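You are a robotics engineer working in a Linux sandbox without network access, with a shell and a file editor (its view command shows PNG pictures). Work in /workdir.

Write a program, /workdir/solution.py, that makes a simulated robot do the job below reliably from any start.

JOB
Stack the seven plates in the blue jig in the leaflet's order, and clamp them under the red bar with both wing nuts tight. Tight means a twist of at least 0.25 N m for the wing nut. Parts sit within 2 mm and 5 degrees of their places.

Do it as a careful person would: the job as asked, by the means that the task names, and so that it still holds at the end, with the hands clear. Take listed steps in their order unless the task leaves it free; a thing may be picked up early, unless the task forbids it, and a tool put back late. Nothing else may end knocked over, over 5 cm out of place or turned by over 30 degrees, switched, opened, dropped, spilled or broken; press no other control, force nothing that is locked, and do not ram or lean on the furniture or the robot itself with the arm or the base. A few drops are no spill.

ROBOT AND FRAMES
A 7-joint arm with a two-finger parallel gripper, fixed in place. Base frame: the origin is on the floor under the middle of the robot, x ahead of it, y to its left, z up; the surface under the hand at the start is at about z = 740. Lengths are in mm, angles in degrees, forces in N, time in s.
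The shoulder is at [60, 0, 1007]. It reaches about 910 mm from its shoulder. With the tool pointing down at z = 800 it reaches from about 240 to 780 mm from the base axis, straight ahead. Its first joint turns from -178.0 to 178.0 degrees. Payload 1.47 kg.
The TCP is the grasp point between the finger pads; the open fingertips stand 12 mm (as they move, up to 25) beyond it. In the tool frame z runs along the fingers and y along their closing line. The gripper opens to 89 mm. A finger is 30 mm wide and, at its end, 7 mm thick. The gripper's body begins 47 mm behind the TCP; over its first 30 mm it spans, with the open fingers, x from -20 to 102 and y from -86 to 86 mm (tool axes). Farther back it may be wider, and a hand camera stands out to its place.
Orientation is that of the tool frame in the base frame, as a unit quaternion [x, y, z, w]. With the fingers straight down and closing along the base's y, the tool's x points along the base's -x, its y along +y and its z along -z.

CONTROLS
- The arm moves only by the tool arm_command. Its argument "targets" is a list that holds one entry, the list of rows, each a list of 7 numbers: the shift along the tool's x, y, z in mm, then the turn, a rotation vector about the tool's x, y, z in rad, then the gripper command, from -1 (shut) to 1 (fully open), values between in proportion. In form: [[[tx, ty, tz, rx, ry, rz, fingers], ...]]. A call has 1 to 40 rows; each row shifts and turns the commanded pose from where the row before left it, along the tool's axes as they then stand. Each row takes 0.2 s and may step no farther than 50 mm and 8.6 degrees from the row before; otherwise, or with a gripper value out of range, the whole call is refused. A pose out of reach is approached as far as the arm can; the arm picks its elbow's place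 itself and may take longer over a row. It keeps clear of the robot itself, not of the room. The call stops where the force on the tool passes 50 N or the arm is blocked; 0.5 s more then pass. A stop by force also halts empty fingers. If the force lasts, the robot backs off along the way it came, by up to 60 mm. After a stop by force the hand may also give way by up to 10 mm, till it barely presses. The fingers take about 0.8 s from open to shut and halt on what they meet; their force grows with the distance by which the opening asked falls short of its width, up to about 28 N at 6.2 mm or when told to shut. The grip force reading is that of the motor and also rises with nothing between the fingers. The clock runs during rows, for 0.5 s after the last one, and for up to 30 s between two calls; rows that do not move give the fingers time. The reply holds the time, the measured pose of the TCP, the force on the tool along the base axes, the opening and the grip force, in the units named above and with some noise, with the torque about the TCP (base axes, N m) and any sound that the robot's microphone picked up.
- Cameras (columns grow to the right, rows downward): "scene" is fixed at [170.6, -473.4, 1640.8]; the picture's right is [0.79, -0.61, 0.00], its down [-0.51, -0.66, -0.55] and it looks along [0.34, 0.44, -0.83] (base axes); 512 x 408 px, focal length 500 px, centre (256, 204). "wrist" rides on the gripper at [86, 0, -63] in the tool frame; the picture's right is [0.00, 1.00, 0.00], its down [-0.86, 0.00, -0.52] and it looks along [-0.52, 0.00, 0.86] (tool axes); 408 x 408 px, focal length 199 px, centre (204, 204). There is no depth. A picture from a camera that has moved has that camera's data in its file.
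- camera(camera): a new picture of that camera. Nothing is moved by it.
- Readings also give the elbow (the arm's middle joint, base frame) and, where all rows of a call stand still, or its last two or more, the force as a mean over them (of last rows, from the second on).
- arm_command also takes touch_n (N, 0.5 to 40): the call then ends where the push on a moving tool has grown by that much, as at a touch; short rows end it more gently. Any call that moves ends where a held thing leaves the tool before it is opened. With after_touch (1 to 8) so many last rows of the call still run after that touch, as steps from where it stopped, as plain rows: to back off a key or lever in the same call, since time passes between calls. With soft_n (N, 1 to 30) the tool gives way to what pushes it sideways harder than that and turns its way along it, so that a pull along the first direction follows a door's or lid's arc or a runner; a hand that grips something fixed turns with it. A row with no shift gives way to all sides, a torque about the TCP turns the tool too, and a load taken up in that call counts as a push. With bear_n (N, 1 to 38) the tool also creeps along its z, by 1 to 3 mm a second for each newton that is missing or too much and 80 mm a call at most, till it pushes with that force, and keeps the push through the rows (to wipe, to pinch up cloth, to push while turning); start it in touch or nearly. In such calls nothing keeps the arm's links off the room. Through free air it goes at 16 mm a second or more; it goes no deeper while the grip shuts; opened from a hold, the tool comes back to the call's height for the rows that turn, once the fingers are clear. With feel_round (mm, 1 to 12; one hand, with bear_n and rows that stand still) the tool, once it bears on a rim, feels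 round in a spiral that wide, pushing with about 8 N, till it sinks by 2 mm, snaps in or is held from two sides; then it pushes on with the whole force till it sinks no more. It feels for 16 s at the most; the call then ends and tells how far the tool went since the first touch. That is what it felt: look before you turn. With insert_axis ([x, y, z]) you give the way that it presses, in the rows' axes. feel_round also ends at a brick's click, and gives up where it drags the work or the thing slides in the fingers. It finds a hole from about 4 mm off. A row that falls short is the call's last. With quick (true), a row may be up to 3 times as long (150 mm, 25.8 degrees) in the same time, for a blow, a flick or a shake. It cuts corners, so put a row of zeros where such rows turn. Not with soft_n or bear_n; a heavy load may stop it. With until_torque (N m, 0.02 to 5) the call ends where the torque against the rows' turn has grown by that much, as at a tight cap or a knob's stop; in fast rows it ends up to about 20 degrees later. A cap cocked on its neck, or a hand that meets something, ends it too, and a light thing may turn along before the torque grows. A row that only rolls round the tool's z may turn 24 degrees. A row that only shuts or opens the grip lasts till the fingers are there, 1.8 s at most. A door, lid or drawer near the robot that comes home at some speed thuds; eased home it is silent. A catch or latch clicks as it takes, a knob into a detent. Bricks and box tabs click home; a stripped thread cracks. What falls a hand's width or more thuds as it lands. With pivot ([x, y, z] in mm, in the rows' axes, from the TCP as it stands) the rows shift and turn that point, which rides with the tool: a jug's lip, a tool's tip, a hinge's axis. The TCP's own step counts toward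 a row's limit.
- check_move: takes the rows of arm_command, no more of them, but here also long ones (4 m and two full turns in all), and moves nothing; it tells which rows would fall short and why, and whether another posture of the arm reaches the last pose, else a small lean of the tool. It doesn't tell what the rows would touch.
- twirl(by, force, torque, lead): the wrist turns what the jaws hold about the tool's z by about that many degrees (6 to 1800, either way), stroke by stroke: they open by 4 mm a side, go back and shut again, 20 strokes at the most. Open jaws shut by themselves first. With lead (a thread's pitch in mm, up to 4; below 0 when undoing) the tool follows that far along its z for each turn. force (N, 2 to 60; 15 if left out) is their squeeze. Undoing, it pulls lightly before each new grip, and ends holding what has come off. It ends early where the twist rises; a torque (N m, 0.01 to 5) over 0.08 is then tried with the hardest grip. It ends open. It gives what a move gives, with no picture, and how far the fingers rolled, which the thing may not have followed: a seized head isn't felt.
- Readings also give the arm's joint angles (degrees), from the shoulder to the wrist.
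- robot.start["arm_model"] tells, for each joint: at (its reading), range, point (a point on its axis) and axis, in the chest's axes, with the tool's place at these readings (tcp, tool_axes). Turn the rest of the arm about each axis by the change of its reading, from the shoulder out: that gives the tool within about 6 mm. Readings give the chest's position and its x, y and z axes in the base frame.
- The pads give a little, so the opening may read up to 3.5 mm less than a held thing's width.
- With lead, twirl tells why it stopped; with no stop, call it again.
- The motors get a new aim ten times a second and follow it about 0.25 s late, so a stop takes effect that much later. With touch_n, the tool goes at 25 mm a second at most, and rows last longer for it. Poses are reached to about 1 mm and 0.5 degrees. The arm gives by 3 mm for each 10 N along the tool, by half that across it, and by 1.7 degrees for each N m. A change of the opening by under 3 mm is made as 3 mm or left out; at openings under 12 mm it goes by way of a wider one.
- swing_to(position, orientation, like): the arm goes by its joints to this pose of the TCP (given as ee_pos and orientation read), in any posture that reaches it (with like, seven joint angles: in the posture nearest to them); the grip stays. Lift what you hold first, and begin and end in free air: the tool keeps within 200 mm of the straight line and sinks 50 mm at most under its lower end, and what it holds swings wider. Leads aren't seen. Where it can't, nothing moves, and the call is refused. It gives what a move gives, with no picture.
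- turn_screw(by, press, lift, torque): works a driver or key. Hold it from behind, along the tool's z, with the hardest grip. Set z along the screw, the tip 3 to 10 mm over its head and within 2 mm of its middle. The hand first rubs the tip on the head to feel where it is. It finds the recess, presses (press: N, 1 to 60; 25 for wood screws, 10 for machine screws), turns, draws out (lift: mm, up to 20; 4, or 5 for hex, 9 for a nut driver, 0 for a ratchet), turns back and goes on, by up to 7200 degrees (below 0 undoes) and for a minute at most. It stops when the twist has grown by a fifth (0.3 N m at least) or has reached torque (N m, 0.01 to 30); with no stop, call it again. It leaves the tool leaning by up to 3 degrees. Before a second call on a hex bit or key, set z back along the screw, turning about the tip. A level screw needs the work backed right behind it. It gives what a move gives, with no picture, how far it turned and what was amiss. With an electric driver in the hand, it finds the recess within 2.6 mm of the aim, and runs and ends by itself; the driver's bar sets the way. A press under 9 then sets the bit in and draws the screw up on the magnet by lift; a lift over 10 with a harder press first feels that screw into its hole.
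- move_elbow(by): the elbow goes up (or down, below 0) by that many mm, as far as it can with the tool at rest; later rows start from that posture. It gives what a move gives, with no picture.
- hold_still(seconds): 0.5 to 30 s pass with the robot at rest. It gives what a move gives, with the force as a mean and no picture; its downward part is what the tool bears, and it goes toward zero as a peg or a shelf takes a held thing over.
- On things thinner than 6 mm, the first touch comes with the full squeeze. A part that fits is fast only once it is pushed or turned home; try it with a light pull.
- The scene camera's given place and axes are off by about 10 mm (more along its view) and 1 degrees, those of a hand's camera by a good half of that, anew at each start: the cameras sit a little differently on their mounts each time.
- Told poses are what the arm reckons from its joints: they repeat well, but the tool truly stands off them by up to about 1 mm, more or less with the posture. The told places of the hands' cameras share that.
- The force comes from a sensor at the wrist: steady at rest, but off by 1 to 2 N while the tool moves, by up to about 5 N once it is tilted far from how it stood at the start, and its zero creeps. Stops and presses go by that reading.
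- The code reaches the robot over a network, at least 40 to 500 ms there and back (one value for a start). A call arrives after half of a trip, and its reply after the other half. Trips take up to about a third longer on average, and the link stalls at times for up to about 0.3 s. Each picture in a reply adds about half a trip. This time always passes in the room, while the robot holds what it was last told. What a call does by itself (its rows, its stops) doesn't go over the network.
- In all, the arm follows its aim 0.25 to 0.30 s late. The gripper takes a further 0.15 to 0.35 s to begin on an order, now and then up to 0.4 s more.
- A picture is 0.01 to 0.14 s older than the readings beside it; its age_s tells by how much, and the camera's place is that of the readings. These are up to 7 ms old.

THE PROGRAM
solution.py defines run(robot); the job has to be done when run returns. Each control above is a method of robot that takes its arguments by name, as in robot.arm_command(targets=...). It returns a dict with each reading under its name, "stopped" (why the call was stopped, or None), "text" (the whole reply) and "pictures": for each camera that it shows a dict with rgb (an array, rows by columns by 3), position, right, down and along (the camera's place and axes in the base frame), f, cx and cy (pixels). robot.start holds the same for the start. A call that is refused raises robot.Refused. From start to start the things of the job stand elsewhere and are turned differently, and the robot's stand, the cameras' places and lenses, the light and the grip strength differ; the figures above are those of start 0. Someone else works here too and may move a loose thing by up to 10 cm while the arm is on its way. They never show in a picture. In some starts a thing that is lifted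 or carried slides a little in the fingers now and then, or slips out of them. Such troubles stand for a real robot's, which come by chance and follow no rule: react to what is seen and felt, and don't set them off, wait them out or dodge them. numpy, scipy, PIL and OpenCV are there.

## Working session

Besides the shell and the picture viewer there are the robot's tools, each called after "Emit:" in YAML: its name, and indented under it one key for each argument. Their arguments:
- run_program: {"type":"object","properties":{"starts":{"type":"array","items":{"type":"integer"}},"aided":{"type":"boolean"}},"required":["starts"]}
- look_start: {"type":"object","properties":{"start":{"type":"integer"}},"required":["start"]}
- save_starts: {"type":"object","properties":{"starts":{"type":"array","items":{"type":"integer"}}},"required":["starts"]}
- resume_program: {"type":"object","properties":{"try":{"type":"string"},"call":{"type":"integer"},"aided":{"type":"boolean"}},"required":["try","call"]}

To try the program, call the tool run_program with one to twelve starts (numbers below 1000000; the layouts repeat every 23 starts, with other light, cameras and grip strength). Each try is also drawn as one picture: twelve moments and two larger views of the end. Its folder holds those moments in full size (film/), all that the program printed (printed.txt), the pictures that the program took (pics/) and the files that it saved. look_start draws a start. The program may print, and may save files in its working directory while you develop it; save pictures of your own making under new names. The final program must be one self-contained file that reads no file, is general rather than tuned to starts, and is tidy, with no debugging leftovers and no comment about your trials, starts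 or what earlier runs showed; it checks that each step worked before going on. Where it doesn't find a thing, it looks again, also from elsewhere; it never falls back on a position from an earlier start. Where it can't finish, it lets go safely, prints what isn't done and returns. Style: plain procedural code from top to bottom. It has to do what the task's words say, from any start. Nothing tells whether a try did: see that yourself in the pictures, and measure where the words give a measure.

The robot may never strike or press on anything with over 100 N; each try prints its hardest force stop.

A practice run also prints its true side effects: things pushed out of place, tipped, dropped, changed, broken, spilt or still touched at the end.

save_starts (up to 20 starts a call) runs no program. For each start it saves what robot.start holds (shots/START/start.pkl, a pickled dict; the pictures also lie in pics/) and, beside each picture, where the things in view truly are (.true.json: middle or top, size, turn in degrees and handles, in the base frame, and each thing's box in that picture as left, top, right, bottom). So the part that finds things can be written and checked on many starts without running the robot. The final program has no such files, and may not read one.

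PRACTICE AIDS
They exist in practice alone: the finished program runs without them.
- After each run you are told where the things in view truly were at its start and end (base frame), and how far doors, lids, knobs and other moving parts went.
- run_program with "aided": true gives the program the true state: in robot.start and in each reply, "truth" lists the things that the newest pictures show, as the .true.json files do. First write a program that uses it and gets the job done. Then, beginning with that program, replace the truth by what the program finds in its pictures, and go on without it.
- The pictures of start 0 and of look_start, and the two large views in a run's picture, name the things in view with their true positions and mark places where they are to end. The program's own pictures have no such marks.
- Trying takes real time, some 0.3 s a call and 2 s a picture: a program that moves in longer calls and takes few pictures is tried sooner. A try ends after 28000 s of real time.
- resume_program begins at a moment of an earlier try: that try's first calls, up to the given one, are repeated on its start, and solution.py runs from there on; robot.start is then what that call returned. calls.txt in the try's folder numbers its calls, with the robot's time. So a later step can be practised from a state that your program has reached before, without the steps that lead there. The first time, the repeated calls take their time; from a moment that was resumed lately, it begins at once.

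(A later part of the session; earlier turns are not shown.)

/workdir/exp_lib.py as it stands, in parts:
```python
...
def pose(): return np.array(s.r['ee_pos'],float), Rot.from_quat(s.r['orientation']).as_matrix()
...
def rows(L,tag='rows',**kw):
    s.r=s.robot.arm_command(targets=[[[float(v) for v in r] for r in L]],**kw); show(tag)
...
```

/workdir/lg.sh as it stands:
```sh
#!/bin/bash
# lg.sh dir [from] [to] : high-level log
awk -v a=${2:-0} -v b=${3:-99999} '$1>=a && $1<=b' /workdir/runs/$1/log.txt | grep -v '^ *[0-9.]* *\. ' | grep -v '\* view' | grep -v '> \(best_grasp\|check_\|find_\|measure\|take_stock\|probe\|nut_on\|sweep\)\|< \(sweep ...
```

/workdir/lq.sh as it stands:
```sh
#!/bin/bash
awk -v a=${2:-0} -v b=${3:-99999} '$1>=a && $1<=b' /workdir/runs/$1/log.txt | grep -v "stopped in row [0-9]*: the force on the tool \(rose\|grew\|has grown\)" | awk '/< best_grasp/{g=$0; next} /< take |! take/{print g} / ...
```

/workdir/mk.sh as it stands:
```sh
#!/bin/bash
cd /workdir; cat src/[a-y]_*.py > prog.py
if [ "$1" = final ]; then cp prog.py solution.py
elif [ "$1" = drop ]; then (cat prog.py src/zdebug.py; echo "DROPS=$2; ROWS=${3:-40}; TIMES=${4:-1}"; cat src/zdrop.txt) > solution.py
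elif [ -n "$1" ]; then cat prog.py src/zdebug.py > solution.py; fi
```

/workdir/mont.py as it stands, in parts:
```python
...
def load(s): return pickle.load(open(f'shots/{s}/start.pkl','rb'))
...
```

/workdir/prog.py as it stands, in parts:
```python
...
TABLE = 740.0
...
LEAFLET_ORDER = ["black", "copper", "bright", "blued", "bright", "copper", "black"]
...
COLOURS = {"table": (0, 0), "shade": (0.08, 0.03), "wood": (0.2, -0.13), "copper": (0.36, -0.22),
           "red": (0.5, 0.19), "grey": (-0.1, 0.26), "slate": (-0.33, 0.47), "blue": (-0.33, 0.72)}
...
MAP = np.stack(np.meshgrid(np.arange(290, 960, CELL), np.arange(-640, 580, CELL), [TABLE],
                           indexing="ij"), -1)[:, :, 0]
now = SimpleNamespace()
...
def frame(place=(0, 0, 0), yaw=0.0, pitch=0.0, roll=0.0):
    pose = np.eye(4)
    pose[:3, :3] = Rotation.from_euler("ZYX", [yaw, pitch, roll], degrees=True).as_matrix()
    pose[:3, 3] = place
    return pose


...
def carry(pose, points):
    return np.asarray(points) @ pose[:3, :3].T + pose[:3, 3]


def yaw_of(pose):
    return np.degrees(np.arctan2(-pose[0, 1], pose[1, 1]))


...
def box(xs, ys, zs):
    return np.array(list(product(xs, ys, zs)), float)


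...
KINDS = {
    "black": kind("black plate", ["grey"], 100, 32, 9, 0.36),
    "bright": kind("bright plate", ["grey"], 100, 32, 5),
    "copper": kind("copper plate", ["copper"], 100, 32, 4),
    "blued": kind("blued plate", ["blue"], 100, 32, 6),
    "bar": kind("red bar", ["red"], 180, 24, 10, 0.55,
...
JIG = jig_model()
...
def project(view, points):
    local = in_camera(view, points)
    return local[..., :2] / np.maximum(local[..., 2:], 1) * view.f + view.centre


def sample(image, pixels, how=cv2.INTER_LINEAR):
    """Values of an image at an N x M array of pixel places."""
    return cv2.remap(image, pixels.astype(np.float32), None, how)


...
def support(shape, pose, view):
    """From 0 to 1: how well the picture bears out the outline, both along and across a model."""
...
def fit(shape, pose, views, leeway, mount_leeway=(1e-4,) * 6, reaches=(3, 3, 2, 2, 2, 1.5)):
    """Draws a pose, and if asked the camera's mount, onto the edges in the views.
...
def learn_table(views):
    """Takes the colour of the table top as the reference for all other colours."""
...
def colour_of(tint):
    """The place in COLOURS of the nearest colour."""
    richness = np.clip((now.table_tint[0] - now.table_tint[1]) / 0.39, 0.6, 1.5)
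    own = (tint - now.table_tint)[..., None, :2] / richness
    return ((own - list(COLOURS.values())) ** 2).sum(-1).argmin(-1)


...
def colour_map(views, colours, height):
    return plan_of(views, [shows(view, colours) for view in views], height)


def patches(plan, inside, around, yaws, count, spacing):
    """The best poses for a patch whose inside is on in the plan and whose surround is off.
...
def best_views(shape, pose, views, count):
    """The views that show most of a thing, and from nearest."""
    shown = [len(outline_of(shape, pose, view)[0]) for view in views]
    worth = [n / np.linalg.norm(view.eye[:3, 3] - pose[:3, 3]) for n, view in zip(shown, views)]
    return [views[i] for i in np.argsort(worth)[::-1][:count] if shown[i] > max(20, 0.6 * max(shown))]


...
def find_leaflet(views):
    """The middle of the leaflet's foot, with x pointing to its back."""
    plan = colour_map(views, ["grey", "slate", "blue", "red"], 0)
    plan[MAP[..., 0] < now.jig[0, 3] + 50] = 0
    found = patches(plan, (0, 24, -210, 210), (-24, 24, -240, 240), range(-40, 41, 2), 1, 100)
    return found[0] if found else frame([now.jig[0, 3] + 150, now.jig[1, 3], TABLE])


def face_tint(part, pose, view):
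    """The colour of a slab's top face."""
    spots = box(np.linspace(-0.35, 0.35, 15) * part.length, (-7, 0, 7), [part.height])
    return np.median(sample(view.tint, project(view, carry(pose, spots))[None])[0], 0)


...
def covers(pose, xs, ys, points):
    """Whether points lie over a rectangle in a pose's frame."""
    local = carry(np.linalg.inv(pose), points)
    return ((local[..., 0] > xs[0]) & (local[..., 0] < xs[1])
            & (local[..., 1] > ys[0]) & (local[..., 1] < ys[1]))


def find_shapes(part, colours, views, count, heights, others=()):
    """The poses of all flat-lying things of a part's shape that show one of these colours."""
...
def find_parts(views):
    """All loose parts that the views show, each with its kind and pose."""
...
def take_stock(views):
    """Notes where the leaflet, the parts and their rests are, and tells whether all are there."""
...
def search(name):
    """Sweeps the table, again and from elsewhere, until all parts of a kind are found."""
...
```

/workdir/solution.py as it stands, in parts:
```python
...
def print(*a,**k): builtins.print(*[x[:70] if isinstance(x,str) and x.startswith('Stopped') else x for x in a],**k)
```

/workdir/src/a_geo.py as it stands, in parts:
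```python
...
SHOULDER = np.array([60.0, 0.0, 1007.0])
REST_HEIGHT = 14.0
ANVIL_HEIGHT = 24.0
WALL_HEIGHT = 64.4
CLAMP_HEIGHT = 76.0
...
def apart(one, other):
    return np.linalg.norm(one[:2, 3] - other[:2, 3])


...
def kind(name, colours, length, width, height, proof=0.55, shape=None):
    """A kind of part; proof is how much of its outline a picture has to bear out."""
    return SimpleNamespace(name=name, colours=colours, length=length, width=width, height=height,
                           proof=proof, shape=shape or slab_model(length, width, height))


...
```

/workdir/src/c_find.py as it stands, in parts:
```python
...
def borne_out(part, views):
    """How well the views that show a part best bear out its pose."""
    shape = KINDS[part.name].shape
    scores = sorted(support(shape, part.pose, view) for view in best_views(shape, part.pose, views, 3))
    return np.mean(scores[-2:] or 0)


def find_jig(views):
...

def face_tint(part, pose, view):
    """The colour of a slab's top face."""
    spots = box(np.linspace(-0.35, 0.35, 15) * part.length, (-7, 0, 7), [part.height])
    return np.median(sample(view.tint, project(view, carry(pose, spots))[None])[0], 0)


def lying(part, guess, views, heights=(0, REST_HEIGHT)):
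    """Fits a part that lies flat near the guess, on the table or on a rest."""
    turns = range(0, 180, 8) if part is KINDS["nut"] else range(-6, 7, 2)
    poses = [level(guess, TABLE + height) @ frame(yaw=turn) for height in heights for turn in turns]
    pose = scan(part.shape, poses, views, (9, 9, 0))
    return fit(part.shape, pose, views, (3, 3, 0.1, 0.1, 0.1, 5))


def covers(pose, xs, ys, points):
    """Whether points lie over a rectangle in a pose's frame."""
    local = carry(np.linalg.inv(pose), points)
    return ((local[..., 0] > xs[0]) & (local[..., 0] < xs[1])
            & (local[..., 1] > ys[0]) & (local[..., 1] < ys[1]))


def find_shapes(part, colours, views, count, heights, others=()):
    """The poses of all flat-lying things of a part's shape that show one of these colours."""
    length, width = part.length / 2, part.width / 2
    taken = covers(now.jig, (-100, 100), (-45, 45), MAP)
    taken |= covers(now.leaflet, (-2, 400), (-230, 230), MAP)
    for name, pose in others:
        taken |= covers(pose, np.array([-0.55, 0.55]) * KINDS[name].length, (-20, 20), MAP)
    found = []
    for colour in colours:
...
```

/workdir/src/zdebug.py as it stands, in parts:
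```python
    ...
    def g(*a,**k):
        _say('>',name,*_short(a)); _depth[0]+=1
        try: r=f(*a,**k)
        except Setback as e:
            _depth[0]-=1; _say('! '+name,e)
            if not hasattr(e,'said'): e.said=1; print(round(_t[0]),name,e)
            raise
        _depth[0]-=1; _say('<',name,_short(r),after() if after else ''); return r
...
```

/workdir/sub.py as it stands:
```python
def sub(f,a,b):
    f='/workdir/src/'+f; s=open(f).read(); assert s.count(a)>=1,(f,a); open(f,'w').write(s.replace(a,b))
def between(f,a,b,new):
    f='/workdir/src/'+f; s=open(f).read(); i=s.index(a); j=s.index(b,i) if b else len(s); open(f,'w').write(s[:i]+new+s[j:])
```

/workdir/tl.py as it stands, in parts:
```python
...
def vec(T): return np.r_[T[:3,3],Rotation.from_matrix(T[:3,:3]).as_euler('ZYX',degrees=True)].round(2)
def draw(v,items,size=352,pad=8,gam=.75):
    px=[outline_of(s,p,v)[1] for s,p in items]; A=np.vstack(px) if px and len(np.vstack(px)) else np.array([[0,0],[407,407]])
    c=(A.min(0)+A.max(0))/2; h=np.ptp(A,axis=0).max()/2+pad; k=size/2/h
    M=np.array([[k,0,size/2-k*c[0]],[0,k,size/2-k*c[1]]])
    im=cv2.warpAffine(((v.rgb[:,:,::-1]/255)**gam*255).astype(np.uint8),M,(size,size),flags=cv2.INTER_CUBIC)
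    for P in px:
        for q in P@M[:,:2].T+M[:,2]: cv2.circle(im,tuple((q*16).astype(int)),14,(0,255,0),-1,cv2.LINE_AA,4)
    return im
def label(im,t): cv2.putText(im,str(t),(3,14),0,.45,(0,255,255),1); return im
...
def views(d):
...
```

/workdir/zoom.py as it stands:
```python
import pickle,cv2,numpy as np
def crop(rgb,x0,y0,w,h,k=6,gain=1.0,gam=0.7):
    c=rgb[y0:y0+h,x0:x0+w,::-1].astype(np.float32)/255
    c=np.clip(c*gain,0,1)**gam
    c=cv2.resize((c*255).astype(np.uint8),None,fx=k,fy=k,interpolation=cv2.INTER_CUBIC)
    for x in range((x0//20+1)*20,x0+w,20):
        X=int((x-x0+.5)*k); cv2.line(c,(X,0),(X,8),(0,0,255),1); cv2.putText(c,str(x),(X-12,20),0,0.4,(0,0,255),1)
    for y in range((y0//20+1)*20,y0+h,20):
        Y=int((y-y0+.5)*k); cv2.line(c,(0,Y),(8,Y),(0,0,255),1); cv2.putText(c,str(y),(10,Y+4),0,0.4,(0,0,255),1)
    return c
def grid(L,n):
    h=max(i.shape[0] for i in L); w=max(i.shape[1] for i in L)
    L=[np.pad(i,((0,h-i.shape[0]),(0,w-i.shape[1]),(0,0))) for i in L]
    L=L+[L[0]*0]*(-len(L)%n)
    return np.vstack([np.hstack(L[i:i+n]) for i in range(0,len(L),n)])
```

```bash
cd /workdir && W=700 ./lg.sh 024_start36 0 365 | grep -a "take_stock\|inspect None" | sed 's/np.float64//g' | cut -c1-600; W=200 ./lg.sh 024_start40 280 560 | grep -av "hunt\|unwind" | sed 's/np.float64//g' | cut -c1-160; W=700 ./lg.sh 024_start40 0 100 | grep -a take_stock
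```

```text
 49.9 < take_stock False ([788.0, -30.0, 740.0, -18.0, 0.0], [(nut, [507.6, -90.7, 740.0, 89.2, 0.0]), (nut, [645.4, 96.1, 740.0, 172.7, 0.0]), (copper, [574.4, -245.5, 754.1, 173.0, 0.0]), (bright, [617.6, 171.0, 754.0, 26.7, 0.0]), (black, [590.8, 224.4, 754.0, 26.6, 0.0]), (black, [567.0, -305.3, 754.1, 172.9, 0.0]), (copper, [563.7, 278.2, 754.0, 26.6, 0.0]), (bright, [536.9, 331.9, 754.0, 26.7, 0.0]), (bar, [552.5, -424.3, 754.2, 173.1, 0.0])])
 89.5 < take_stock False ([788.0, -30.0, 740.0, -18.0, 0.0], [(nut, [507.6, -90.7, 740.0, 89.1, 0.0]), (nut, [645.3, 96.2, 740.0, 171.9, 0.0]), (copper, [574.5, -245.7, 754.0, 173.0, 0.0]), (bright, [617.6, 170.9, 754.0, 26.7, 0.0]), (black, [590.9, 224.5, 754.0, 26.6, 0.0]), (black, [567.1, -305.1, 754.1, 172.9, 0.0]), (copper, [563.9, 278.2, 754.0, 26.5, 0.0]), (bright, [536.9, 332.0, 754.0, 26.7, 0.0]), (bar, [552.5, -423.9, 754.0, 173.1, 0.0])])
 125.4 < take_stock False ([790.0, -28.0, 740.0, -18.0, 0.0], [(nut, [507.7, -90.8, 740.0, 89.1, 0.0]), (nut, [645.3, 96.3, 740.0, 172.5, 0.0]), (copper, [574.6, -245.8, 754.0, 173.0, 0.0]), (bright, [617.7, 171.0, 754.0, 26.6, 0.0]), (black, [591.0, 224.6, 754.0, 26.6, 0.0]), (black, [567.1, -305.1, 754.1, 172.9, 0.0]), (copper, [563.9, 278.4, 754.0, 26.6, 0.0]), (bright, [536.8, 332.0, 754.0, 26.7, 0.0]), (bar, [552.4, -423.9, 754.0, 173.1, 0.0])])
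 292.9 < inspect None (0.42, [671.0, 178.6, 755.5, 45.9, 78.4], (0.2))
 292.9 < search None 
 292.9 > take black
 292.9 < best_grasp cost: 125.2, width: 15.25, twist: 0, rough: True, tool: [713.1, 202.0, 773.7, -145.7, 0.0] 
 304.6 < check_place False [0.02]
 306.2 < check_place False [0.15]
 306.2 ! take the black plate is not where it was
 306.2 ! stack the black plate is not where it was
 306.2 > free_hand
 309.8 < free_hand None 
 309.8 > stack black 24.0
 309.8 > fell_into_place name: black plate, width: 32, height: 9 33.0
 319.6 > stack_ends_at 33.0
 329.4 < fell_into_place False 
 329.4 > search black
 354.8 > inspect black [692.9, 128.6, 763.0]
 387.3 < inspect None (0.45, [666.3, 180.4, 777.2, -152.3, 80.8], (0.16))
 387.3 < search None 
 387.3 > take black
 387.3 < best_grasp cost: 102.38, width: 14.02, twist: 0, rough: True, tool: [668.8, 176.7, 793.1, -146.2, 0.0] 
 398.7 < check_place False [0.14]
 400.3 < check_place True [0.26]
 400.3 < best_grasp cost: 102.38, width: 14.02, twist: 0, rough: True, tool: [668.8, 176.7, 793.1, -146.2, 0.0] 
 408.8 ! take the fingers missed the black plate
 408.8 ! stack the fingers missed the black plate
 408.8 > free_hand
 412.9 < free_hand None 
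 412.9 > stack black 24.0
 412.9 > fell_into_place name: black plate, width: 32, height: 9 33.0
 422.7 > stack_ends_at 33.0
 432.5 < fell_into_place False 
 432.5 > search black
 457.9 > inspect black [689.4, 132.7, 763.9]
 489.9 < inspect None (0.04, [696.5, 165.1, 782.9, 127.3, 23.4], (0.92))
 489.9 > inspect black [621.3, -349.2, 762.6]
 518.0 < inspect None (0.77, [621.8, -348.5, 754.5, 169.7, 0.0], (1.0))
 518.0 < search None 
 518.0 > take black
 518.0 < best_grasp cost: 0.0, width: 32, twist: 0.0, rough: False, tool: [621.8, -348.5, 779.3, 169.7, 0.0] 
 529.6 < check_place True [0.66]
 529.6 < best_grasp cost: 0.0, width: 32, twist: 0.0, rough: False, tool: [621.6, -348.7, 779.4, 169.7, 0.0] 
 539.0 < take None name: black, pose: [0.5, -0.0, 24.6, 0.1, 0.1]
 539.0 > lower_in 24.0 64.4
 543.2 < check_hold None ([-0.2, -0.0, -25.2, -0.1, 0.1], [0.76])
 553.8 > stack_ends_at 33.0
 55.0 < take_stock False ([856.0, 22.0, 740.0, 2.0, 0.0], [(nut, [806.5, -73.7, 739.9, 36.9, 0.0]), (nut, [607.6, -28.3, 739.9, 28.4, 0.0]), (copper, [632.5, -288.9, 754.0, 169.7, 0.0]), (bright, [696.1, 133.8, 754.0, 33.8, 0.0]), (black, [662.6, 183.5, 754.1, 33.8, 0.0]), (copper, [629.4, 233.5, 754.1, 33.8, 0.0]), (blued, [611.1, -407.1, 754.0, 169.8, 0.0]), (bright, [596.0, 283.3, 754.1, 33.8, 0.0]), (bar, [600.3, -466.1, 754.0, 169.7, 0.0])])
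 97.7 < take_stock False ([858.0, 22.0, 740.0, 2.0, 0.0], [(nut, [806.5, -73.6, 739.9, 36.8, 0.0]), (nut, [607.6, -28.4, 740.0, 28.1, 0.0]), (copper, [632.6, -289.0, 754.0, 169.8, 0.0]), (bright, [696.2, 133.8, 754.0, 33.8, 0.0]), (black, [662.6, 183.5, 754.1, 33.7, 0.0]), (copper, [629.3, 233.5, 754.1, 33.8, 0.0]), (blued, [611.2, -407.1, 754.0, 169.8, 0.0]), (bright, [596.1, 283.1, 754.0, 33.8, 0.0]), (bar, [600.3, -466.2, 754.0, 169.8, 0.0])])
```

```bash
cd /workdir && export OMP_NUM_THREADS=1 OPENBLAS_NUM_THREADS=1 && cat > t32.py <<'EOF'
from tl import *
W=views('024_start36')
ims=[label(W[i].rgb[:,:,::-1].astype(np.uint8).copy(),i) for i in (0,3,4,5)]
cv2.imwrite('v/a.png',grid(ims,2))
EOF
python3 t32.py
```

```text
(no output)
```

View /workdir/v/a.png

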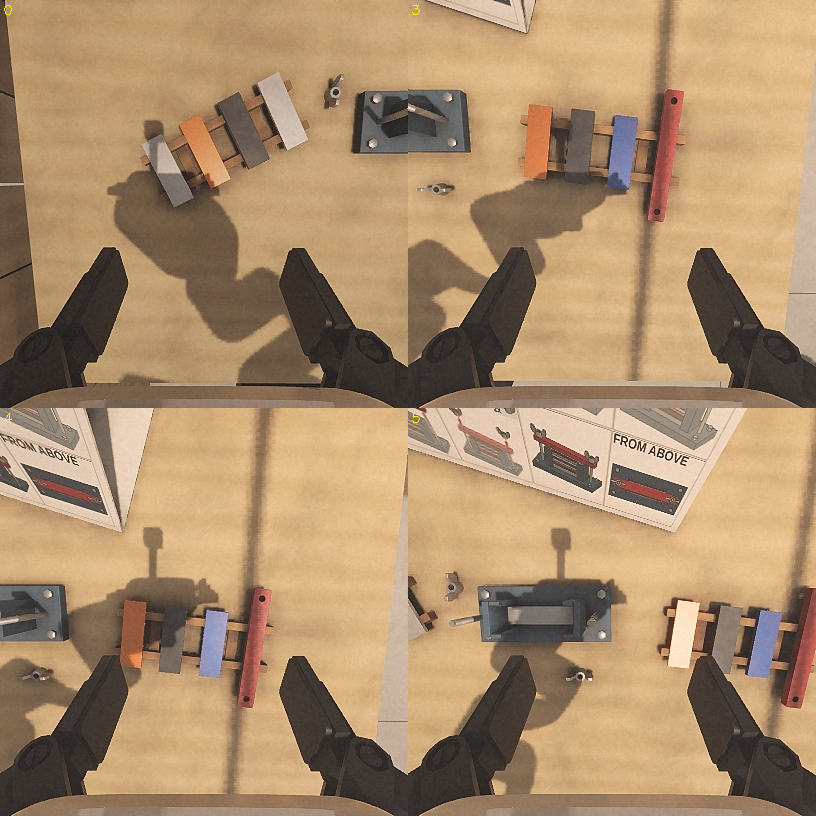

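```bash
cd /workdir && export OMP_NUM_THREADS=1 OPENBLAS_NUM_THREADS=1 && cat > t32.py <<'EOF'
from tl import *
import sys
def prep(d,jig):
    W=views(d); vs=W[0:8]; learn_table(vs); now.jig=frame([*jig,TABLE],90); now.leaflet=find_leaflet(vs); now.todo=[*LEAFLET_ORDER,'bar','nut','nut']; return W,vs
for d,jig,P,name in (('024_start36',(605,-40),(560,-363,-7),'blued'),('024_start40',(705,-90),(622,-349,-10),'black')):
    W,vs=prep(d,jig); what=KINDS[name]; pose=frame([P[0],P[1],754],P[2])
    print(d,'table',now.table_tint,'rich',(now.table_tint[0]-now.table_tint[1])/.39)
    rich=np.clip((now.table_tint[0]-now.table_tint[1])/.39,.6,1.5)
    for v in best_views(what.shape,pose,vs,8):
        t=face_tint(what,pose,v); p=fit(what.shape,pose,[v],(3,3,.1,.1,.1,5))
        print(' ',((t-now.table_tint)/[rich,rich,1]).round(2),list(COLOURS)[colour_of(t)],round(support(what.shape,p,v),2),round(support(KINDS['bright'].shape,fit(KINDS['bright'].shape,pose,[v],(3,3,.1,.1,.1,5)),v),2))
    for c in ('grey','blue'):
        plan=np.sqrt(colour_map(vs,[c],16))
        print(c,[ (g[:2,3].round(),round(yaw_of(g))) for g in patches(plan,(-50,50,-16,16),(-60,60,-26,26),range(0,180,5),10,35)])
    print([vec(p)[:4] for p in find_shapes(KINDS['bright'],["grey","copper","blue"],vs,4,(0,4,14,18))])
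W=views('024_start40')
cv2.imwrite('v/a.png',grid([label(W[i].rgb[:,:,::-1].astype(np.uint8).copy(),i) for i in (3,4)],2))
EOF
python3 t32.py
```

```text
024_start36 table [ 0.23 -0.39  4.9 ] rich 1.57835
  [-0.19  0.42  0.03] slate 0.87 0.87
  [-0.21  0.52 -0.22] slate 0.82 0.84
  [-0.19  0.48 -0.1 ] slate 0.77 0.8
  [-0.2   0.5  -0.23] slate 0.82 0.82
grey [(array([536., 332.]), 25), (array([590., 224.]), 25), (array([618., 172.]), 25), (array([ 566., -306.]), 170), (array([ 574., -246.]), 175), (array([568., 348.]), 25), (array([504., 316.]), 30), (array([558., 208.]), 25), (array([586., 156.]), 25), (array([622., 240.]), 25)]
blue []
[array([617.56, 170.97, 754.04,  26.72]), array([536.89, 331.88, 753.96,  26.69]), array([563.73, 278.17, 753.93,  26.56]), array([590.72, 224.32, 758.  ,  26.55]), array([ 574.44, -245.39,  753.96,  172.96]), array([ 566.98, -305.34,  758.07,  172.92])]
024_start40 table [ 0.05 -0.2   4.92] rich 0.636921
  [-0.21  0.46 -0.79] slate 0.74 0.75
  [-0.21  0.46 -0.82] slate 0.77 0.79
  [-0.19  0.44 -0.6 ] slate 0.74 0.77
  [-0.24  0.51 -1.08] slate 0.77 0.77
grey [(array([860.,   0.]), 95), (array([698., 134.]), 35), (array([856.,  98.]), 90), (array([862., -36.]), 95), (array([858.,  36.]), 90), (array([ 862., -140.]), 85), (array([864., -72.]), 95), (array([850., 200.]), 75), (array([856., 134.]), 90), (array([664., 184.]), 35)]
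blue [(array([ 612., -408.]), 170), (array([676., -60.]), 90), (array([ 648., -414.]), 170), (array([ 732., -144.]), 80), (array([ 576., -402.]), 170), (array([702., -22.]), 5), (array([732., -42.]), 85), (array([ 694., -174.]), 0), (array([676., -96.]), 90), (array([ 676., -134.]), 90)]
[array([595.99, 283.33, 754.14,  33.82]), array([ 611.29, -407.36,  754.04,  169.79]), array([696.14, 133.77, 754.03,  33.75]), array([629.26, 233.41, 753.96,  33.77]), array([ 632.27, -288.88,  753.91,  169.68]), array([662.5 , 183.5 , 758.05,  33.68])]
```

View /workdir/v/a.png

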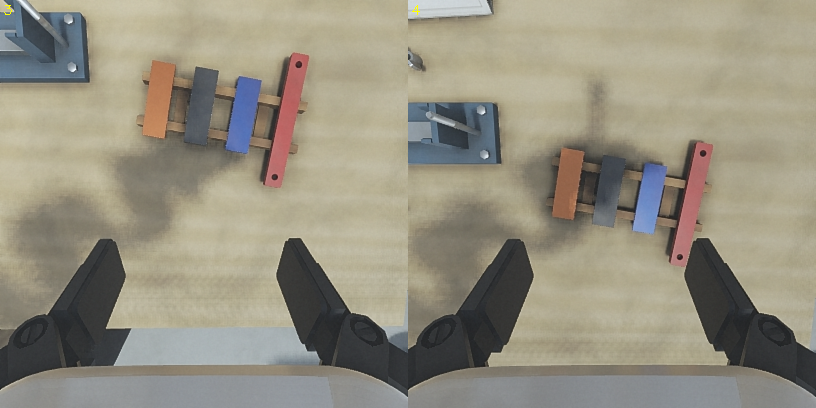

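```bash
cd /workdir && export OMP_NUM_THREADS=1 OPENBLAS_NUM_THREADS=1 && ls shots | tr '\n' ' '; ls shots/0/pics; python3 -c "
import json;d=json.load(open('shots/0/pics/000_scene.true.json'));print(str(d)[:900])"; ls runs/*/views.pkl | wc -l; ls runs/*/views.pkl | sed 's/runs.//; s/.views.pkl//' | tr '\n' ' '; nproc; ls runs/024_start36; df -h /workdir | tail -1
```

```text
0 1 10 11 12 13 14 15 16 17 18 19 2 20 21 22 3 4 5 6 7 8 9 000_scene.json
000_scene.png
000_scene.true.json
000_wrist.json
000_wrist.png
000_wrist.true.json
{'time_s': 0.0, 'things': [{'name': 'thick black plate', 'centre': [490.0, 120.0, 758.0], 'size': [100.0, 32.0, 9.0], 'yaw': 4.0, 'tilt': 0, 'foot_top_z': [754.0, 763.0], 'box': [183, 152, 229, 187]}, {'name': 'copper plate', 'centre': [507.0, -202.0, 756.0], 'size': [100.0, 32.0, 4.0], 'yaw': 13.0, 'tilt': 0, 'foot_top_z': [754.0, 758.0], 'box': [285, 250, 329, 297]}, {'name': 'bright plate', 'centre': [481.0, 239.0, 756.0], 'size': [100.0, 32.0, 5.0], 'yaw': 4.0, 'tilt': 0, 'foot_top_z': [754.0, 759.0], 'box': [152, 123, 196, 154]}, {'name': 'blued plate', 'centre': [533.0, -319.0, 757.0], 'size': [100.0, 32.0, 6.0], 'yaw': 13.0, 'tilt': 0, 'foot_top_z': [754.0, 760.0], 'box': [337, 287, 382, 338]}, {'name': 'bright plate', 'centre': [494.0, 60.0, 756.0], 'size': [100.0, 32.0, 5.0], 'yaw': 4.0, 'tilt': 0, 'foot_top_z': [754.0, 759.0], 'box': [201, 170, 246, 205]}, {'name': 'copper plat
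78
011_start0 012_start0 013_start1 013_start16 013_start17 013_start18 013_start3 013_start8 016_start48 016_start50 016_start51 016_start52 016_start53 016_start55 016_start56 016_start57 016_start58 016_start59 016_start60 016_start61 017_start69 017_start70 017_start71 017_start72 017_start73 017_start74 017_start75 017_start76 017_start77 017_start78 018_start19 018_start20 018_start21 018_start22 018_start48 018_start49 018_start52 018_start53 018_start54 018_start59 018_start61 018_start75 019_start0 019_start1 019_start10 019_start11 019_start2 019_start3 019_start4 019_start5 019_start6 019_start7 019_start8 019_start9 021_start12 021_start13 021_start14 021_start15 021_start16 021_start17 021_start18 021_start19 023_start12 023_start13 023_start14 023_start15 023_start16 023_start17 024_start31 024_start32 024_start33 024_start34 024_start35 024_start36 024_start37 024_start38 024_start39 024_start40 1
calls.txt
film
film.png
log.txt
pics
printed.txt
solution.py
views.pkl
/dev/vda        252G  6.4G   75G   8% /
```

```bash
cd /workdir && export OMP_NUM_THREADS=1 OPENBLAS_NUM_THREADS=1 && cat > lay.py <<'EOF'
import json,glob,re,numpy as np
NAMES={'thick black plate':'black','copper plate':'copper','bright plate':'bright','blued plate':'blued','clamp bar':'bar','wing nut':'nut'}
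def layout(s):
    out=[]
    for cam in ('scene','wrist'):
        for t in json.load(open(f'/workdir/shots/{s%23}/pics/000_{cam}.true.json'))['things']:
            if t['name'] in NAMES and not any(np.hypot(*(np.array(t['centre'][:2])-o[1][:2]))<5 for o in out): out.append((NAMES[t['name']],np.array([*t['centre'][:2],t['foot_top_z'][0]]),t['yaw']))
    return out
def runs():
    d={}
    for f in sorted(glob.glob('/workdir/runs/*/views.pkl')):
        r=f.split('/')[-2]
        if r>'016': d[int(r.split('start')[1])]=r
    return dict(sorted(d.items()))
def jig_of(r):
    m=re.search(r'< measure_jig True \(\[(\S+), (\S+),',open(f'/workdir/runs/{r}/log.txt').read()); return m and (float(m[1]),float(m[2]))
def mount_ok(r): return jig_of(r) is not None
EOF
cat > t33.py <<'EOF'
from tl import *
from lay import *
import pickle
D={}
for s,r in runs().items():
    if not jig_of(r): print('no jig',r); continue
    W=views(r); vs=W[0:8]; learn_table(vs); rows=[]
    for name,p,yaw in layout(s):
        if name=='nut': continue
        what=KINDS[name]; pose=frame(p,yaw)
        rows.append((name,np.array([face_tint(what,pose,v)-now.table_tint for v in best_views(what.shape,pose,vs,8)])))
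    j=frame([*jig_of(r),TABLE],90); T=[]
    for v in best_views(JIG,j,vs,4):
        T.append(np.median(sample(v.tint,project(v,carry(j,box(np.linspace(-70,70,15),(-34,34),[13.5])))[None])[0],0)-now.table_tint)
    rows.append(('jig',np.array(T)))
    D[s]=(now.table_tint,rows)
pickle.dump(D,open('v/tints.pkl','wb')); print(len(D))
EOF
time python3 t33.py; python3 -c "import matplotlib; print('mpl')"
```

```text
57
real	0m11.476s
user	0m8.891s
sys	0m1.575s
Traceback (most recent call last):
  File "<string>", line 1, in <module>
    import matplotlib; print('mpl')
    ^^^^^^^^^^^^^^^^^
ModuleNotFoundError: No module named 'matplotlib'
```

```bash
cd /workdir && cat > t34.py <<'EOF'
import pickle,numpy as np,cv2
D=pickle.load(open('v/tints.pkl','rb'))
C={'black':(0,0,0),'bright':(150,150,150),'copper':(0,130,255),'blued':(255,0,0),'bar':(0,0,220),'jig':(150,150,0)}
ims=[]
for mode in (0,1):
    im=np.full((600,500,3),255,np.uint8)
    P=lambda t:(int(200+t[0]*300),int(420-t[1]*300))
    for g in np.arange(-1,1.6,.2): cv2.line(im,P((g,-1)),P((g,2)),(225,)*3); cv2.line(im,P((-1,g)),P((2,g)),(225,)*3)
    cv2.line(im,P((0,-1)),P((0,2)),(120,)*3); cv2.line(im,P((-1,0)),P((2,0)),(120,)*3)
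    for s,(tt,rows) in D.items():
        k=np.clip((tt[0]-tt[1])/.39,.6,1.5) if mode else 1
        for n,T in rows:
            for t in T: cv2.circle(im,P(t/k),1,C[n],-1)
    ims.append(im)
cv2.imwrite('v/a.png',np.hstack(ims))
np.set_printoptions(precision=2,suppress=True,linewidth=200)
for s,(tt,rows) in sorted(D.items(),key=lambda e:e[1][0][0]-e[1][0][1]):
    m=lambda n:np.median(np.vstack([T for k,T in rows if k==n]),0)
    print(f'{s:3d} t{tt[0]-tt[1]:.2f}',' '.join(f'{n[:3]} {m(n)[1]-m(n)[0]:5.2f}' for n in ('bright','black','jig','blued','copper')),f'L {m("black")[2]:.2f} {m("bright")[2]:.2f}') if abs(tt[0]-tt[1]-.39)>.1 else 0
EOF
python3 t34.py
```

```text
 40 t0.25 bri  0.36 bla  0.40 jig  0.70 blu  1.18 cop -0.72 L -0.83 0.13
 74 t0.28 bri  0.28 bla  0.23 jig  0.50 blu  1.01 cop -0.73 L -0.83 0.11
  9 t0.50 bri  0.38 bla  0.40 jig  0.73 blu  1.24 cop -0.78 L -0.97 0.03
 50 t0.50 bri  0.41 bla  0.38 jig  0.69 blu  1.04 cop -0.63 L -0.86 0.12
 61 t0.51 bri  0.38 bla  0.37 jig  0.67 blu  1.20 cop -0.77 L -0.93 0.06
 78 t0.52 bri  0.37 bla  0.34 jig  0.68 blu  1.18 cop -0.82 L -1.01 0.09
 49 t0.53 bri  0.35 bla  0.31 jig  0.62 blu  1.15 cop -0.82 L -0.97 0.09
 57 t0.54 bri  0.38 bla  0.33 jig  0.66 blu  1.21 cop -0.85 L -0.91 0.04
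 20 t0.54 bri  0.44 bla  0.38 jig  0.68 blu  1.22 cop -0.68 L -1.05 0.11
 36 t0.62 bri  0.41 bla  0.31 jig  0.61 blu  1.03 cop -0.68 L -0.71 0.02
```

View /workdir/v/a.png

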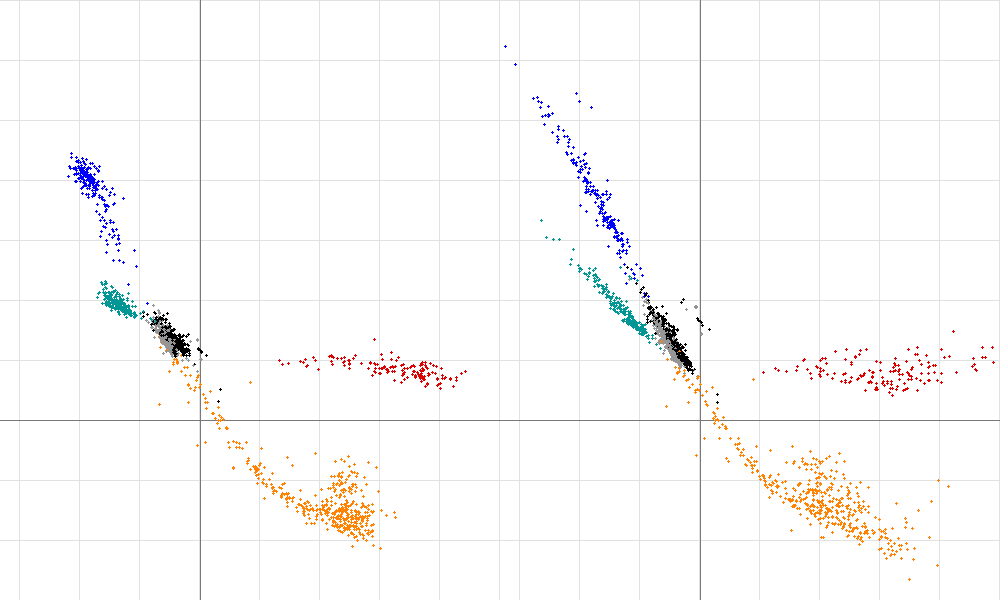

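```bash
cd /workdir && export OMP_NUM_THREADS=1 OPENBLAS_NUM_THREADS=1 && python3 - <<'EOF'
from sub import *
between('c_find.py','    richness =','    return ((own','    own = (tint - now.table_tint)[..., None, :2]\n')
between('a_geo.py','COLOURS = {','CELL =','''COLOURS = {"table": (0, 0), "shade": (0.08, 0.03), "wood": (0.2, -0.13), "copper": (0.38, -0.24),
           "red": (0.52, 0.18), "grey": (-0.1, 0.26), "slate": (-0.32, 0.42), "blue": (-0.33, 0.68)}
''')
EOF
./mk.sh; cat > t35.py <<'EOF'
from tl import *
from lay import *
import sys,time,prog
R=runs(); sel=[int(a) for a in sys.argv[1:]] or R
low=Counter()
for s in sel:
    r=R[s]; W=views(r); vs=W[0:8]; m=now.mount; now.mount=np.eye(4); learn_table(vs); j=find_jig(vs); J=frame([*jig_of(r),TABLE],90); msg=[]
    if j is None or apart(j,J)>22: msg.append(('JIG',j is not None and vec(j)[:4]))
    now.mount=m; now.jig=J; now.todo=[*LEAFLET_ORDER,'bar','nut','nut']; take_stock(vs); L=layout(s); used=set(); sc={}
    for n,p,y in L:
        hit=[i for i,q in enumerate(now.parts) if q.name==n and np.linalg.norm(q.pose[:3,3]-p)<5]
        if not hit: msg.append(('miss',n,p[:2].round().tolist()))
        else: used.add(hit[0]); sc[n]=min(sc.get(n,1),round(float(borne_out(now.parts[hit[0]],vs)),2))
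    msg+=[('extra',q.name,q.pose[:3,3].round().tolist(),round(float(borne_out(q,vs)),2)) for i,q in enumerate(now.parts) if i not in used]
    for n in sc: low[n]=min(low.get(n,1),sc[n])
    if msg: print(s,msg,flush=True)
print(low)
EOF
time timeout 570 python3 t35.py
```

```text
1 [('extra', 'copper', [719.0, -405.0, 754.0], 0.44)]
4 [('miss', 'copper', [463.0, -345.0])]
51 [('miss', 'black', [534.0, 151.0])]
54 [('miss', 'black', [653.0, 181.0])]
real	9m30.014s
user	9m30.464s
sys	0m2.052s
```

```bash
cd /workdir && export OMP_NUM_THREADS=1 OPENBLAS_NUM_THREADS=1 && cat > t32.py <<'EOF'
from tl import *
from lay import *
R=runs(); ims=[]
for s,xy in ((4,(463,-345)),(51,(534,151)),(54,(653,181)),(1,(719,-405))):
    W=views(R[s]); vs=W[0:8]; learn_table(vs); now.jig=frame([*jig_of(R[s]),TABLE],90); now.leaflet=find_leaflet(vs); now.todo=[*LEAFLET_ORDER,'bar','nut','nut']
    name,p,yaw=min(layout(s),key=lambda e:np.hypot(*(e[1][:2]-xy))); what=KINDS[name]; pose=frame(p,yaw); print(s,name,p,len(layout(s)))
    if s==1: pose=frame([719,-405,754],yaw)
    bv=best_views(what.shape,pose,vs,8)
    for v in bv:
        t=face_tint(what,pose,v); q=fit(what.shape,pose,[v],(3,3,.1,.1,.1,5))
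        print(' ',(t-now.table_tint).round(2),list(COLOURS)[colour_of(t)],round(support(what.shape,q,v),2))
    ims+=[label(draw(v,[(what.shape,pose)],250,25),s) for v in (bv*2)[:2]]
    c='copper' if name=='copper' else 'grey'
    plan=np.sqrt(colour_map(vs,[c],16))
    taken = covers(now.jig, (-100, 100), (-45, 45), MAP)| covers(now.leaflet, (-2, 400), (-230, 230), MAP)
    print(c,[ (*g[:2,3].round().tolist(),round(yaw_of(g))) for g in patches(plan*~taken,(-50,50,-16,16),(-60,60,-26,26),range(0,180,5),10,35)])
    print([vec(p)[:3].round().tolist() for p in find_shapes(KINDS['bright'],["grey","copper","blue"],vs,4,(0,4,14,18))])
    print([(p.name,vec(p.pose)[:3].round().tolist()) for p in find_parts(vs)])
cv2.imwrite('v/a.png',grid(ims,4))
EOF
python3 t32.py
```

```text
4 copper [ 463. -345.  754.] 10
  [0.01 0.09 0.34] table 0.88
  [ 0.09 -0.03  0.18] shade 0.85
  [ 0.09 -0.03  0.17] shade 0.83
copper [(582.0, 198.0, 25), (496.0, -330.0, 120), (616.0, 212.0, 20), (476.0, -300.0, 125), (460.0, -332.0, 10), (548.0, 184.0, 25), (512.0, -298.0, 55), (548.0, -474.0, 30)]
[[628.0, 86.0, 754.0], [558.0, 252.0, 754.0], [581.0, 196.0, 754.0], [526.0, -447.0, 754.0], [604.0, 141.0, 758.0], [494.0, -395.0, 758.0]]
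[('copper', [581.0, 196.0, 754.0]), ('blued', [526.0, -446.0, 754.0]), ('black', [604.0, 141.0, 754.0]), ('black', [494.0, -395.0, 754.0]), ('bright', [558.0, 252.0, 754.0]), ('bright', [628.0, 86.0, 754.0]), ('bar', [558.0, -497.0, 754.0]), ('nut', [756.0, -144.0, 740.0]), ('nut', [444.0, -212.0, 740.0])]
51 black [534. 151. 754.] 10
  [-0.19  0.35 -1.58] grey 0.42
  [-0.19  0.36 -1.51] grey 0.59
  [-0.1   0.28 -0.67] grey 0.75
  [-0.1   0.26 -1.04] grey 0.64
  [-0.09  0.28 -0.92] grey 0.63
grey [(624.0, -310.0, 0), (554.0, 270.0, 170), (522.0, 90.0, 170), (616.0, 24.0, 5), (824.0, 142.0, 80), (592.0, -396.0, 175), (824.0, 98.0, 80), (826.0, 46.0, 80), (662.0, 22.0, 175), (828.0, -16.0, 80)]
[[618.0, -367.0, 758.0], [554.0, 269.0, 754.0], [523.0, 92.0, 754.0], [627.0, -248.0, 754.0], [543.0, 210.0, 754.0], [623.0, -308.0, 758.0]]
[('blued', [619.0, -367.0, 754.0]), ('copper', [627.0, -247.0, 754.0]), ('copper', [543.0, 210.0, 754.0]), ('black', [623.0, -308.0, 754.0]), ('bright', [554.0, 269.0, 754.0]), ('bright', [523.0, 92.0, 754.0]), ('bar', [616.0, -427.0, 754.0]), ('nut', [721.0, -43.0, 740.0]), ('nut', [642.0, 28.0, 740.0])]
54 black [653. 181. 754.] 10
  [-0.15  0.33 -1.05] grey 0.61
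  [-0.12  0.31 -1.16] grey 0.63
  [-0.14  0.34 -1.33] grey 0.48
  [-0.15  0.34 -1.4 ] grey 0.49
grey [(708.0, -350.0, 0), (706.0, 290.0, 155), (626.0, 128.0, 155), (790.0, -236.0, 95), (676.0, 180.0, 120), (738.0, 274.0, 150), (654.0, 292.0, 40), (792.0, -196.0, 95), (716.0, -178.0, 25), (798.0, -160.0, 75)]
[[626.0, 127.0, 754.0], [710.0, -288.0, 754.0], [703.0, -409.0, 754.0], [678.0, 235.0, 754.0], [704.0, 289.0, 754.0], [706.0, -348.0, 758.0]]
[('copper', [710.0, -288.0, 754.0]), ('blued', [703.0, -408.0, 754.0]), ('copper', [678.0, 235.0, 754.0]), ('black', [706.0, -348.0, 754.0]), ('bright', [626.0, 127.0, 754.0]), ('bright', [704.0, 289.0, 754.0]), ('bar', [699.0, -468.0, 754.0]), ('nut', [743.0, -0.0, 740.0]), ('nut', [741.0, -162.0, 740.0])]
1 bar [ 710. -433.  754.] 10
  [ 0.13 -0.07 -0.34] wood 0.0
  [ 0.19 -0.03 -1.49] wood 0.0
  [ 0.13 -0.05 -0.47] shade 0.0
grey [(704.0, 192.0, 165), (730.0, 310.0, 165), (688.0, 134.0, 165), (690.0, -316.0, 10), (764.0, 300.0, 165), (722.0, 124.0, 165), (738.0, 182.0, 165), (668.0, 200.0, 165), (652.0, 142.0, 165), (694.0, 318.0, 165)]
[[699.0, -374.0, 754.0], [701.0, 192.0, 758.0], [677.0, -256.0, 754.0], [687.0, 133.0, 754.0], [730.0, 308.0, 754.0], [715.0, 250.0, 754.0], [688.0, -315.0, 758.0], [717.0, -404.0, 758.0]]
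[('blued', [699.0, -374.0, 754.0]), ('copper', [677.0, -256.0, 754.0]), ('copper', [716.0, 250.0, 754.0]), ('copper', [719.0, -405.0, 754.0]), ('black', [701.0, 192.0, 754.0]), ('black', [688.0, -315.0, 754.0]), ('bright', [730.0, 308.0, 754.0]), ('bright', [687.0, 133.0, 754.0]), ('bar', [710.0, -433.0, 754.0]), ('nut', [761.0, -6.0, 740.0]), ('nut', [574.0, 28.0, 740.0])]
```

View /workdir/v/a.png

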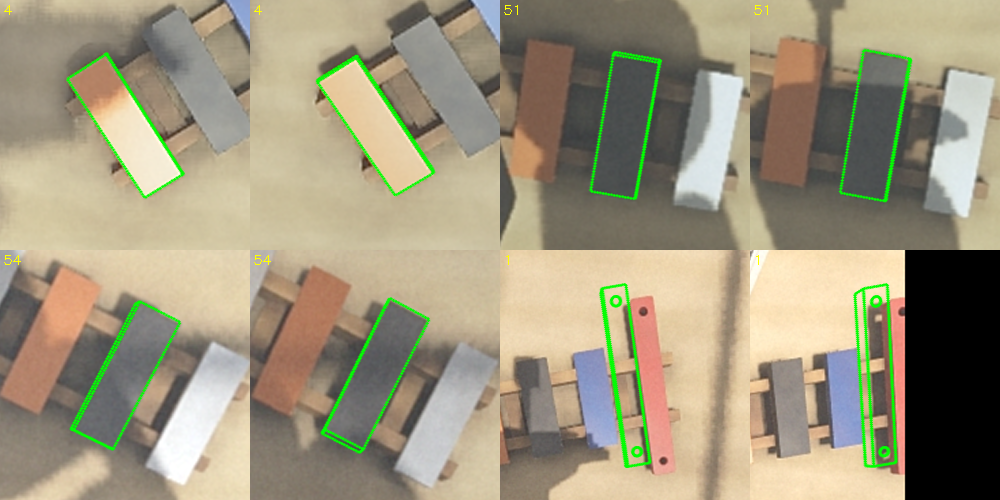

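```bash
cd /workdir && python3 - <<'EOF'
import pickle,numpy as np
np.set_printoptions(precision=2,suppress=True,linewidth=200)
D=pickle.load(open('v/tints.pkl','rb'))
S={}
for s,(tt,rows) in D.items():
    for n,T in rows:
        w=T[:,0]-T[:,1]
        S.setdefault(n,[]).append((w.max(),w.min(),np.median(w),(w+2*T[:,2].clip(0)).max(),np.median(T[:,2]),T[:,2].min(),T[:,2].max(),s,len(T)))
for n,A in S.items():
    A=np.array(A); print(n,'\n lo',A.min(0),'\n hi',A.max(0))
A=np.array(S['copper']); print(A[np.argsort(A[:,0])[:6]])
for s,(tt,rows) in D.items():
    b=[np.median(T[:,2]) for n,T in rows if n=='black']; l=[np.median(T[:,2]) for n,T in rows if n=='bright']
    if min(l)-max(b)<.5: print(s,np.array(b),np.array(l),[T[:,2] for n,T in rows if n in('black','bright')])
EOF
```

```text
black 
 lo [-0.43 -0.55 -0.48 -0.43 -1.67 -4.93 -1.05  0.    3.  ] 
 hi [ 0.   -0.24 -0.23  0.   -0.41 -0.5  -0.19 78.    6.  ]
copper 
 lo [ 0.07 -0.41 -0.02  0.38 -0.86 -5.   -0.68  0.    2.  ] 
 hi [ 1.03  0.81  0.88  1.03  0.18  0.17  0.4  78.    6.  ]
bright 
 lo [-0.4  -0.54 -0.44 -0.28 -0.43 -4.91  0.02  0.    2.  ] 
 hi [-0.17 -0.28 -0.28  0.56  0.43  0.19  0.49 78.    6.  ]
blued 
 lo [-1.27 -1.32 -1.29 -1.27 -0.94 -3.83 -0.87  0.    2.  ] 
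 hi [-0.56 -0.87 -0.78 -0.41  0.05 -0.08  0.2  78.    5.  ]
bar 
 lo [ 0.25  0.07  0.21  0.26 -0.69 -0.77 -0.62  0.    1.  ] 
 hi [ 0.73  0.67  0.67  0.73  0.01 -0.03  0.05 78.    4.  ]
jig 
 lo [-0.71 -0.79 -0.73 -0.71 -0.91 -1.4  -0.51  0.    3.  ] 
 hi [-0.48 -0.55 -0.5  -0.48 -0.34 -0.45 -0.24 78.    4.  ]
[[ 0.07 -0.14 -0.02  0.38  0.18  0.11  0.26 73.    3.  ]
 [ 0.12 -0.08  0.12  0.6   0.18  0.17  0.34  4.    3.  ]
 [ 0.49 -0.12  0.32  0.49  0.01 -0.16  0.29  0.    4.  ]
 [ 0.57 -0.14  0.34  0.57  0.07 -0.09  0.32 50.    3.  ]
 [ 0.6  -0.26  0.42  0.6  -0.01 -0.97  0.39 37.    4.  ]
 [ 0.61 -0.22  0.23  0.61  0.09 -0.19  0.26 69.    4.  ]]
14 [-0.76 -0.61] [-0.12  0.1 ] [array([-0.32, -0.74, -0.82, -0.79], dtype=float32), array([-0.39, -0.27,  0.11,  0.02], dtype=float32), array([ 0.23,  0.17, -0.34,  0.35,  0.  ,  0.03], dtype=float32), array([-0.51, -1.44, -0.61], dtype=float32)]
33 [-0.72 -0.66] [-0.19  0.16] [array([-0.71, -0.42, -0.97, -0.73], dtype=float32), array([-0.4 , -0.35,  0.11, -0.04], dtype=float32), array([ 0.1 , -0.25,  0.22,  0.44], dtype=float32), array([-0.91, -0.66, -1.43, -0.23, -0.64], dtype=float32)]
36 [-0.79 -0.6 ] [-0.15  0.18] [array([-0.22, -0.71, -0.88, -0.92], dtype=float32), array([-0.28, -0.35, -0.02,  0.05], dtype=float32), array([ 0.46,  0.18, -0.31,  0.19], dtype=float32), array([-1.21, -0.7 , -0.49, -0.29], dtype=float32)]
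60 [-0.75 -0.51] [-0.01  0.07] [array([-0.93, -0.65, -0.31, -0.85], dtype=float32), array([ 0.28, -0.06, -0.52,  0.03], dtype=float32), array([-0.29, -0.56,  0.35,  0.23,  0.06,  0.07], dtype=float32), array([-0.4 , -1.5 , -0.51], dtype=float32)]
```

```bash
cd /workdir && export OMP_NUM_THREADS=1 OPENBLAS_NUM_THREADS=1 && python3 - <<'EOF'
from sub import *
between('c_find.py','def find_shapes',None,'''def find_shapes(what, colours, views, count, heights, others=()):
    """The poses of flat-lying things of a shape that show such a colour or lie in a row."""
    length, width = what.length / 2, what.width / 2
    taken = [(now.jig, (-100, 100), (-45, 45)), (now.leaflet, (-2, 400), (-230, 230))]
    taken += [(pose, np.array([-0.55, 0.55]) * KINDS[name].length, (-20, 20))
              for name, pose in others]
    free = ~np.any([covers(*area, MAP) for area in taken], 0)
    guesses, found = [], []
    for colour in colours:
        plan = np.sqrt(colour_map(views, [colour], 16)) * free
        if what is KINDS["nut"]:
            guesses += patches(plan, (-12, 12, -12, 12), (-30, 30, -30, 30), [0], 6 * count, 30)
        else:
            guesses += patches(plan, (-length, length, -width, width),
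                               (-length - 10, length + 10, -width - 10, width + 10),
                               range(0, 180, 5), 2 * count + 2, 35)
    while guesses:
        guess = guesses.pop(0)
        near = best_views(what.shape, guess, views, 3)
        if (not near or any(covers(*area, guess[:3, 3]) for area in taken)
                or any(apart(guess, pose) < 8 for _, pose in found)):
            continue
        pose = lying(what, guess, near, heights)
        score = np.mean(sorted(support(what.shape, pose, view) for view in near)[-2:])
        if score > what.proof and all(apart(pose, other) > 3 for _, other in found):
            found.append((score, pose))
            if what is KINDS["bright"]:
                guesses += [pose @ frame([0, side * ROW_PITCH, 0]) for side in (1, -1)]
    kept = []
    for _, pose in sorted(found, key=lambda entry: -entry[0]):
        middle = carry(pose, box(np.linspace(-0.8, 0.8, 9) * length, [0], [0]))
        if not any(covers(other, (-length, length), (-width - 6, width + 6), middle).any()
                   for other in kept):
            kept.append(pose)
    return kept


def find_plates(views, others):
    """Names and poses of the loose plates; their colour, shade and thickness tell the kind."""
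    plate, plates, greys = KINDS["bright"], [], []
    for pose in find_shapes(plate, ["grey", "copper", "blue"], views, 4, (0, 4, 14, 18), others):
        near = best_views(plate.shape, pose, views, 8)
        tints = np.array([face_tint(plate, pose, view) for view in near]) - now.table_tint
        warmth, light = tints[:, 0] - tints[:, 1], np.median(tints[:, 2])
        thick = (pose[2, 3] - TABLE + 2) % REST_HEIGHT > 4
        if warmth.max() > (0.42 if light < 0.1 else -0.05):
            plates.append(("copper", pose))
        elif warmth.min() < -0.7:
            plates.append(("blued", pose))
        elif np.median(warmth) < -0.15:
            greys.append((light - 0.35 * thick, pose))
    greys.sort(key=lambda entry: entry[0])
    blacks = now.todo.count("black")
    if len(greys) != blacks + now.todo.count("bright"):
        blacks = sum(light < -0.55 for light, _ in greys)
    plates += [("black" if i < blacks else "bright", pose) for i, (_, pose) in enumerate(greys)]
    return [(name, lying(KINDS[name], pose, best_views(plate.shape, pose, views, 3)))
            for name, pose in plates]


def find_parts(views):
    """The loose parts that the views show best, and of each kind no more than are needed."""
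    found = [("bar", pose) for pose in find_shapes(KINDS["bar"], ["red"], views, 1, (0, 14))[:1]]
    found += find_plates(views, found)
    found += [("nut", pose) for pose in find_shapes(KINDS["nut"], ["grey"], views, 2, [0], found)]
    parts = [SimpleNamespace(name=name, pose=pose) for name, pose in found]
    parts = [part for part in parts if borne_out(part, views) > KINDS[part.name].proof]
    parts.sort(key=lambda part: -borne_out(part, views))
    return [part for name, count in Counter(now.todo).items()
            for part in [part for part in parts if part.name == name][:count]]
''')
sub('a_geo.py','REST_HEIGHT = 14.0\n','REST_HEIGHT = 14.0\nROW_PITCH = 60.0\n')
s=open('src/c_find.py').read()
i=s.index('def face_tint'); j=s.index('def covers')
s=s[:i]+s[i:j].replace('part.','what.').replace('(part,','(what,').replace('if part is','if what is')+s[j:]
open('src/c_find.py','w').write(s)
EOF
./mk.sh; sed -n '/^def face_tint/,/^def covers/p' src/c_find.py; sed -i 's/^print(low)/print(low,flush=True)/' t35.py; (time python3 t35.py) > v/t35.txt 2>&1 &
sleep 570; cat /workdir/v/t35.txt
```

```text
def face_tint(what, pose, view):
    """The colour of a slab's top face."""
    spots = box(np.linspace(-0.35, 0.35, 15) * what.length, (-7, 0, 7), [what.height])
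    return np.median(sample(view.tint, project(view, carry(pose, spots))[None])[0], 0)


def lying(what, guess, views, heights=(0, REST_HEIGHT)):
    """Fits a part that lies flat near the guess, on the table or on a rest."""
    turns = range(0, 180, 8) if what is KINDS["nut"] else range(-6, 7, 2)
    poses = [level(guess, TABLE + height) @ frame(yaw=turn) for height in heights for turn in turns]
    pose = scan(what.shape, poses, views, (9, 9, 0))
    return fit(what.shape, pose, views, (3, 3, 0.1, 0.1, 0.1, 5))


def covers(pose, xs, ys, points):
```

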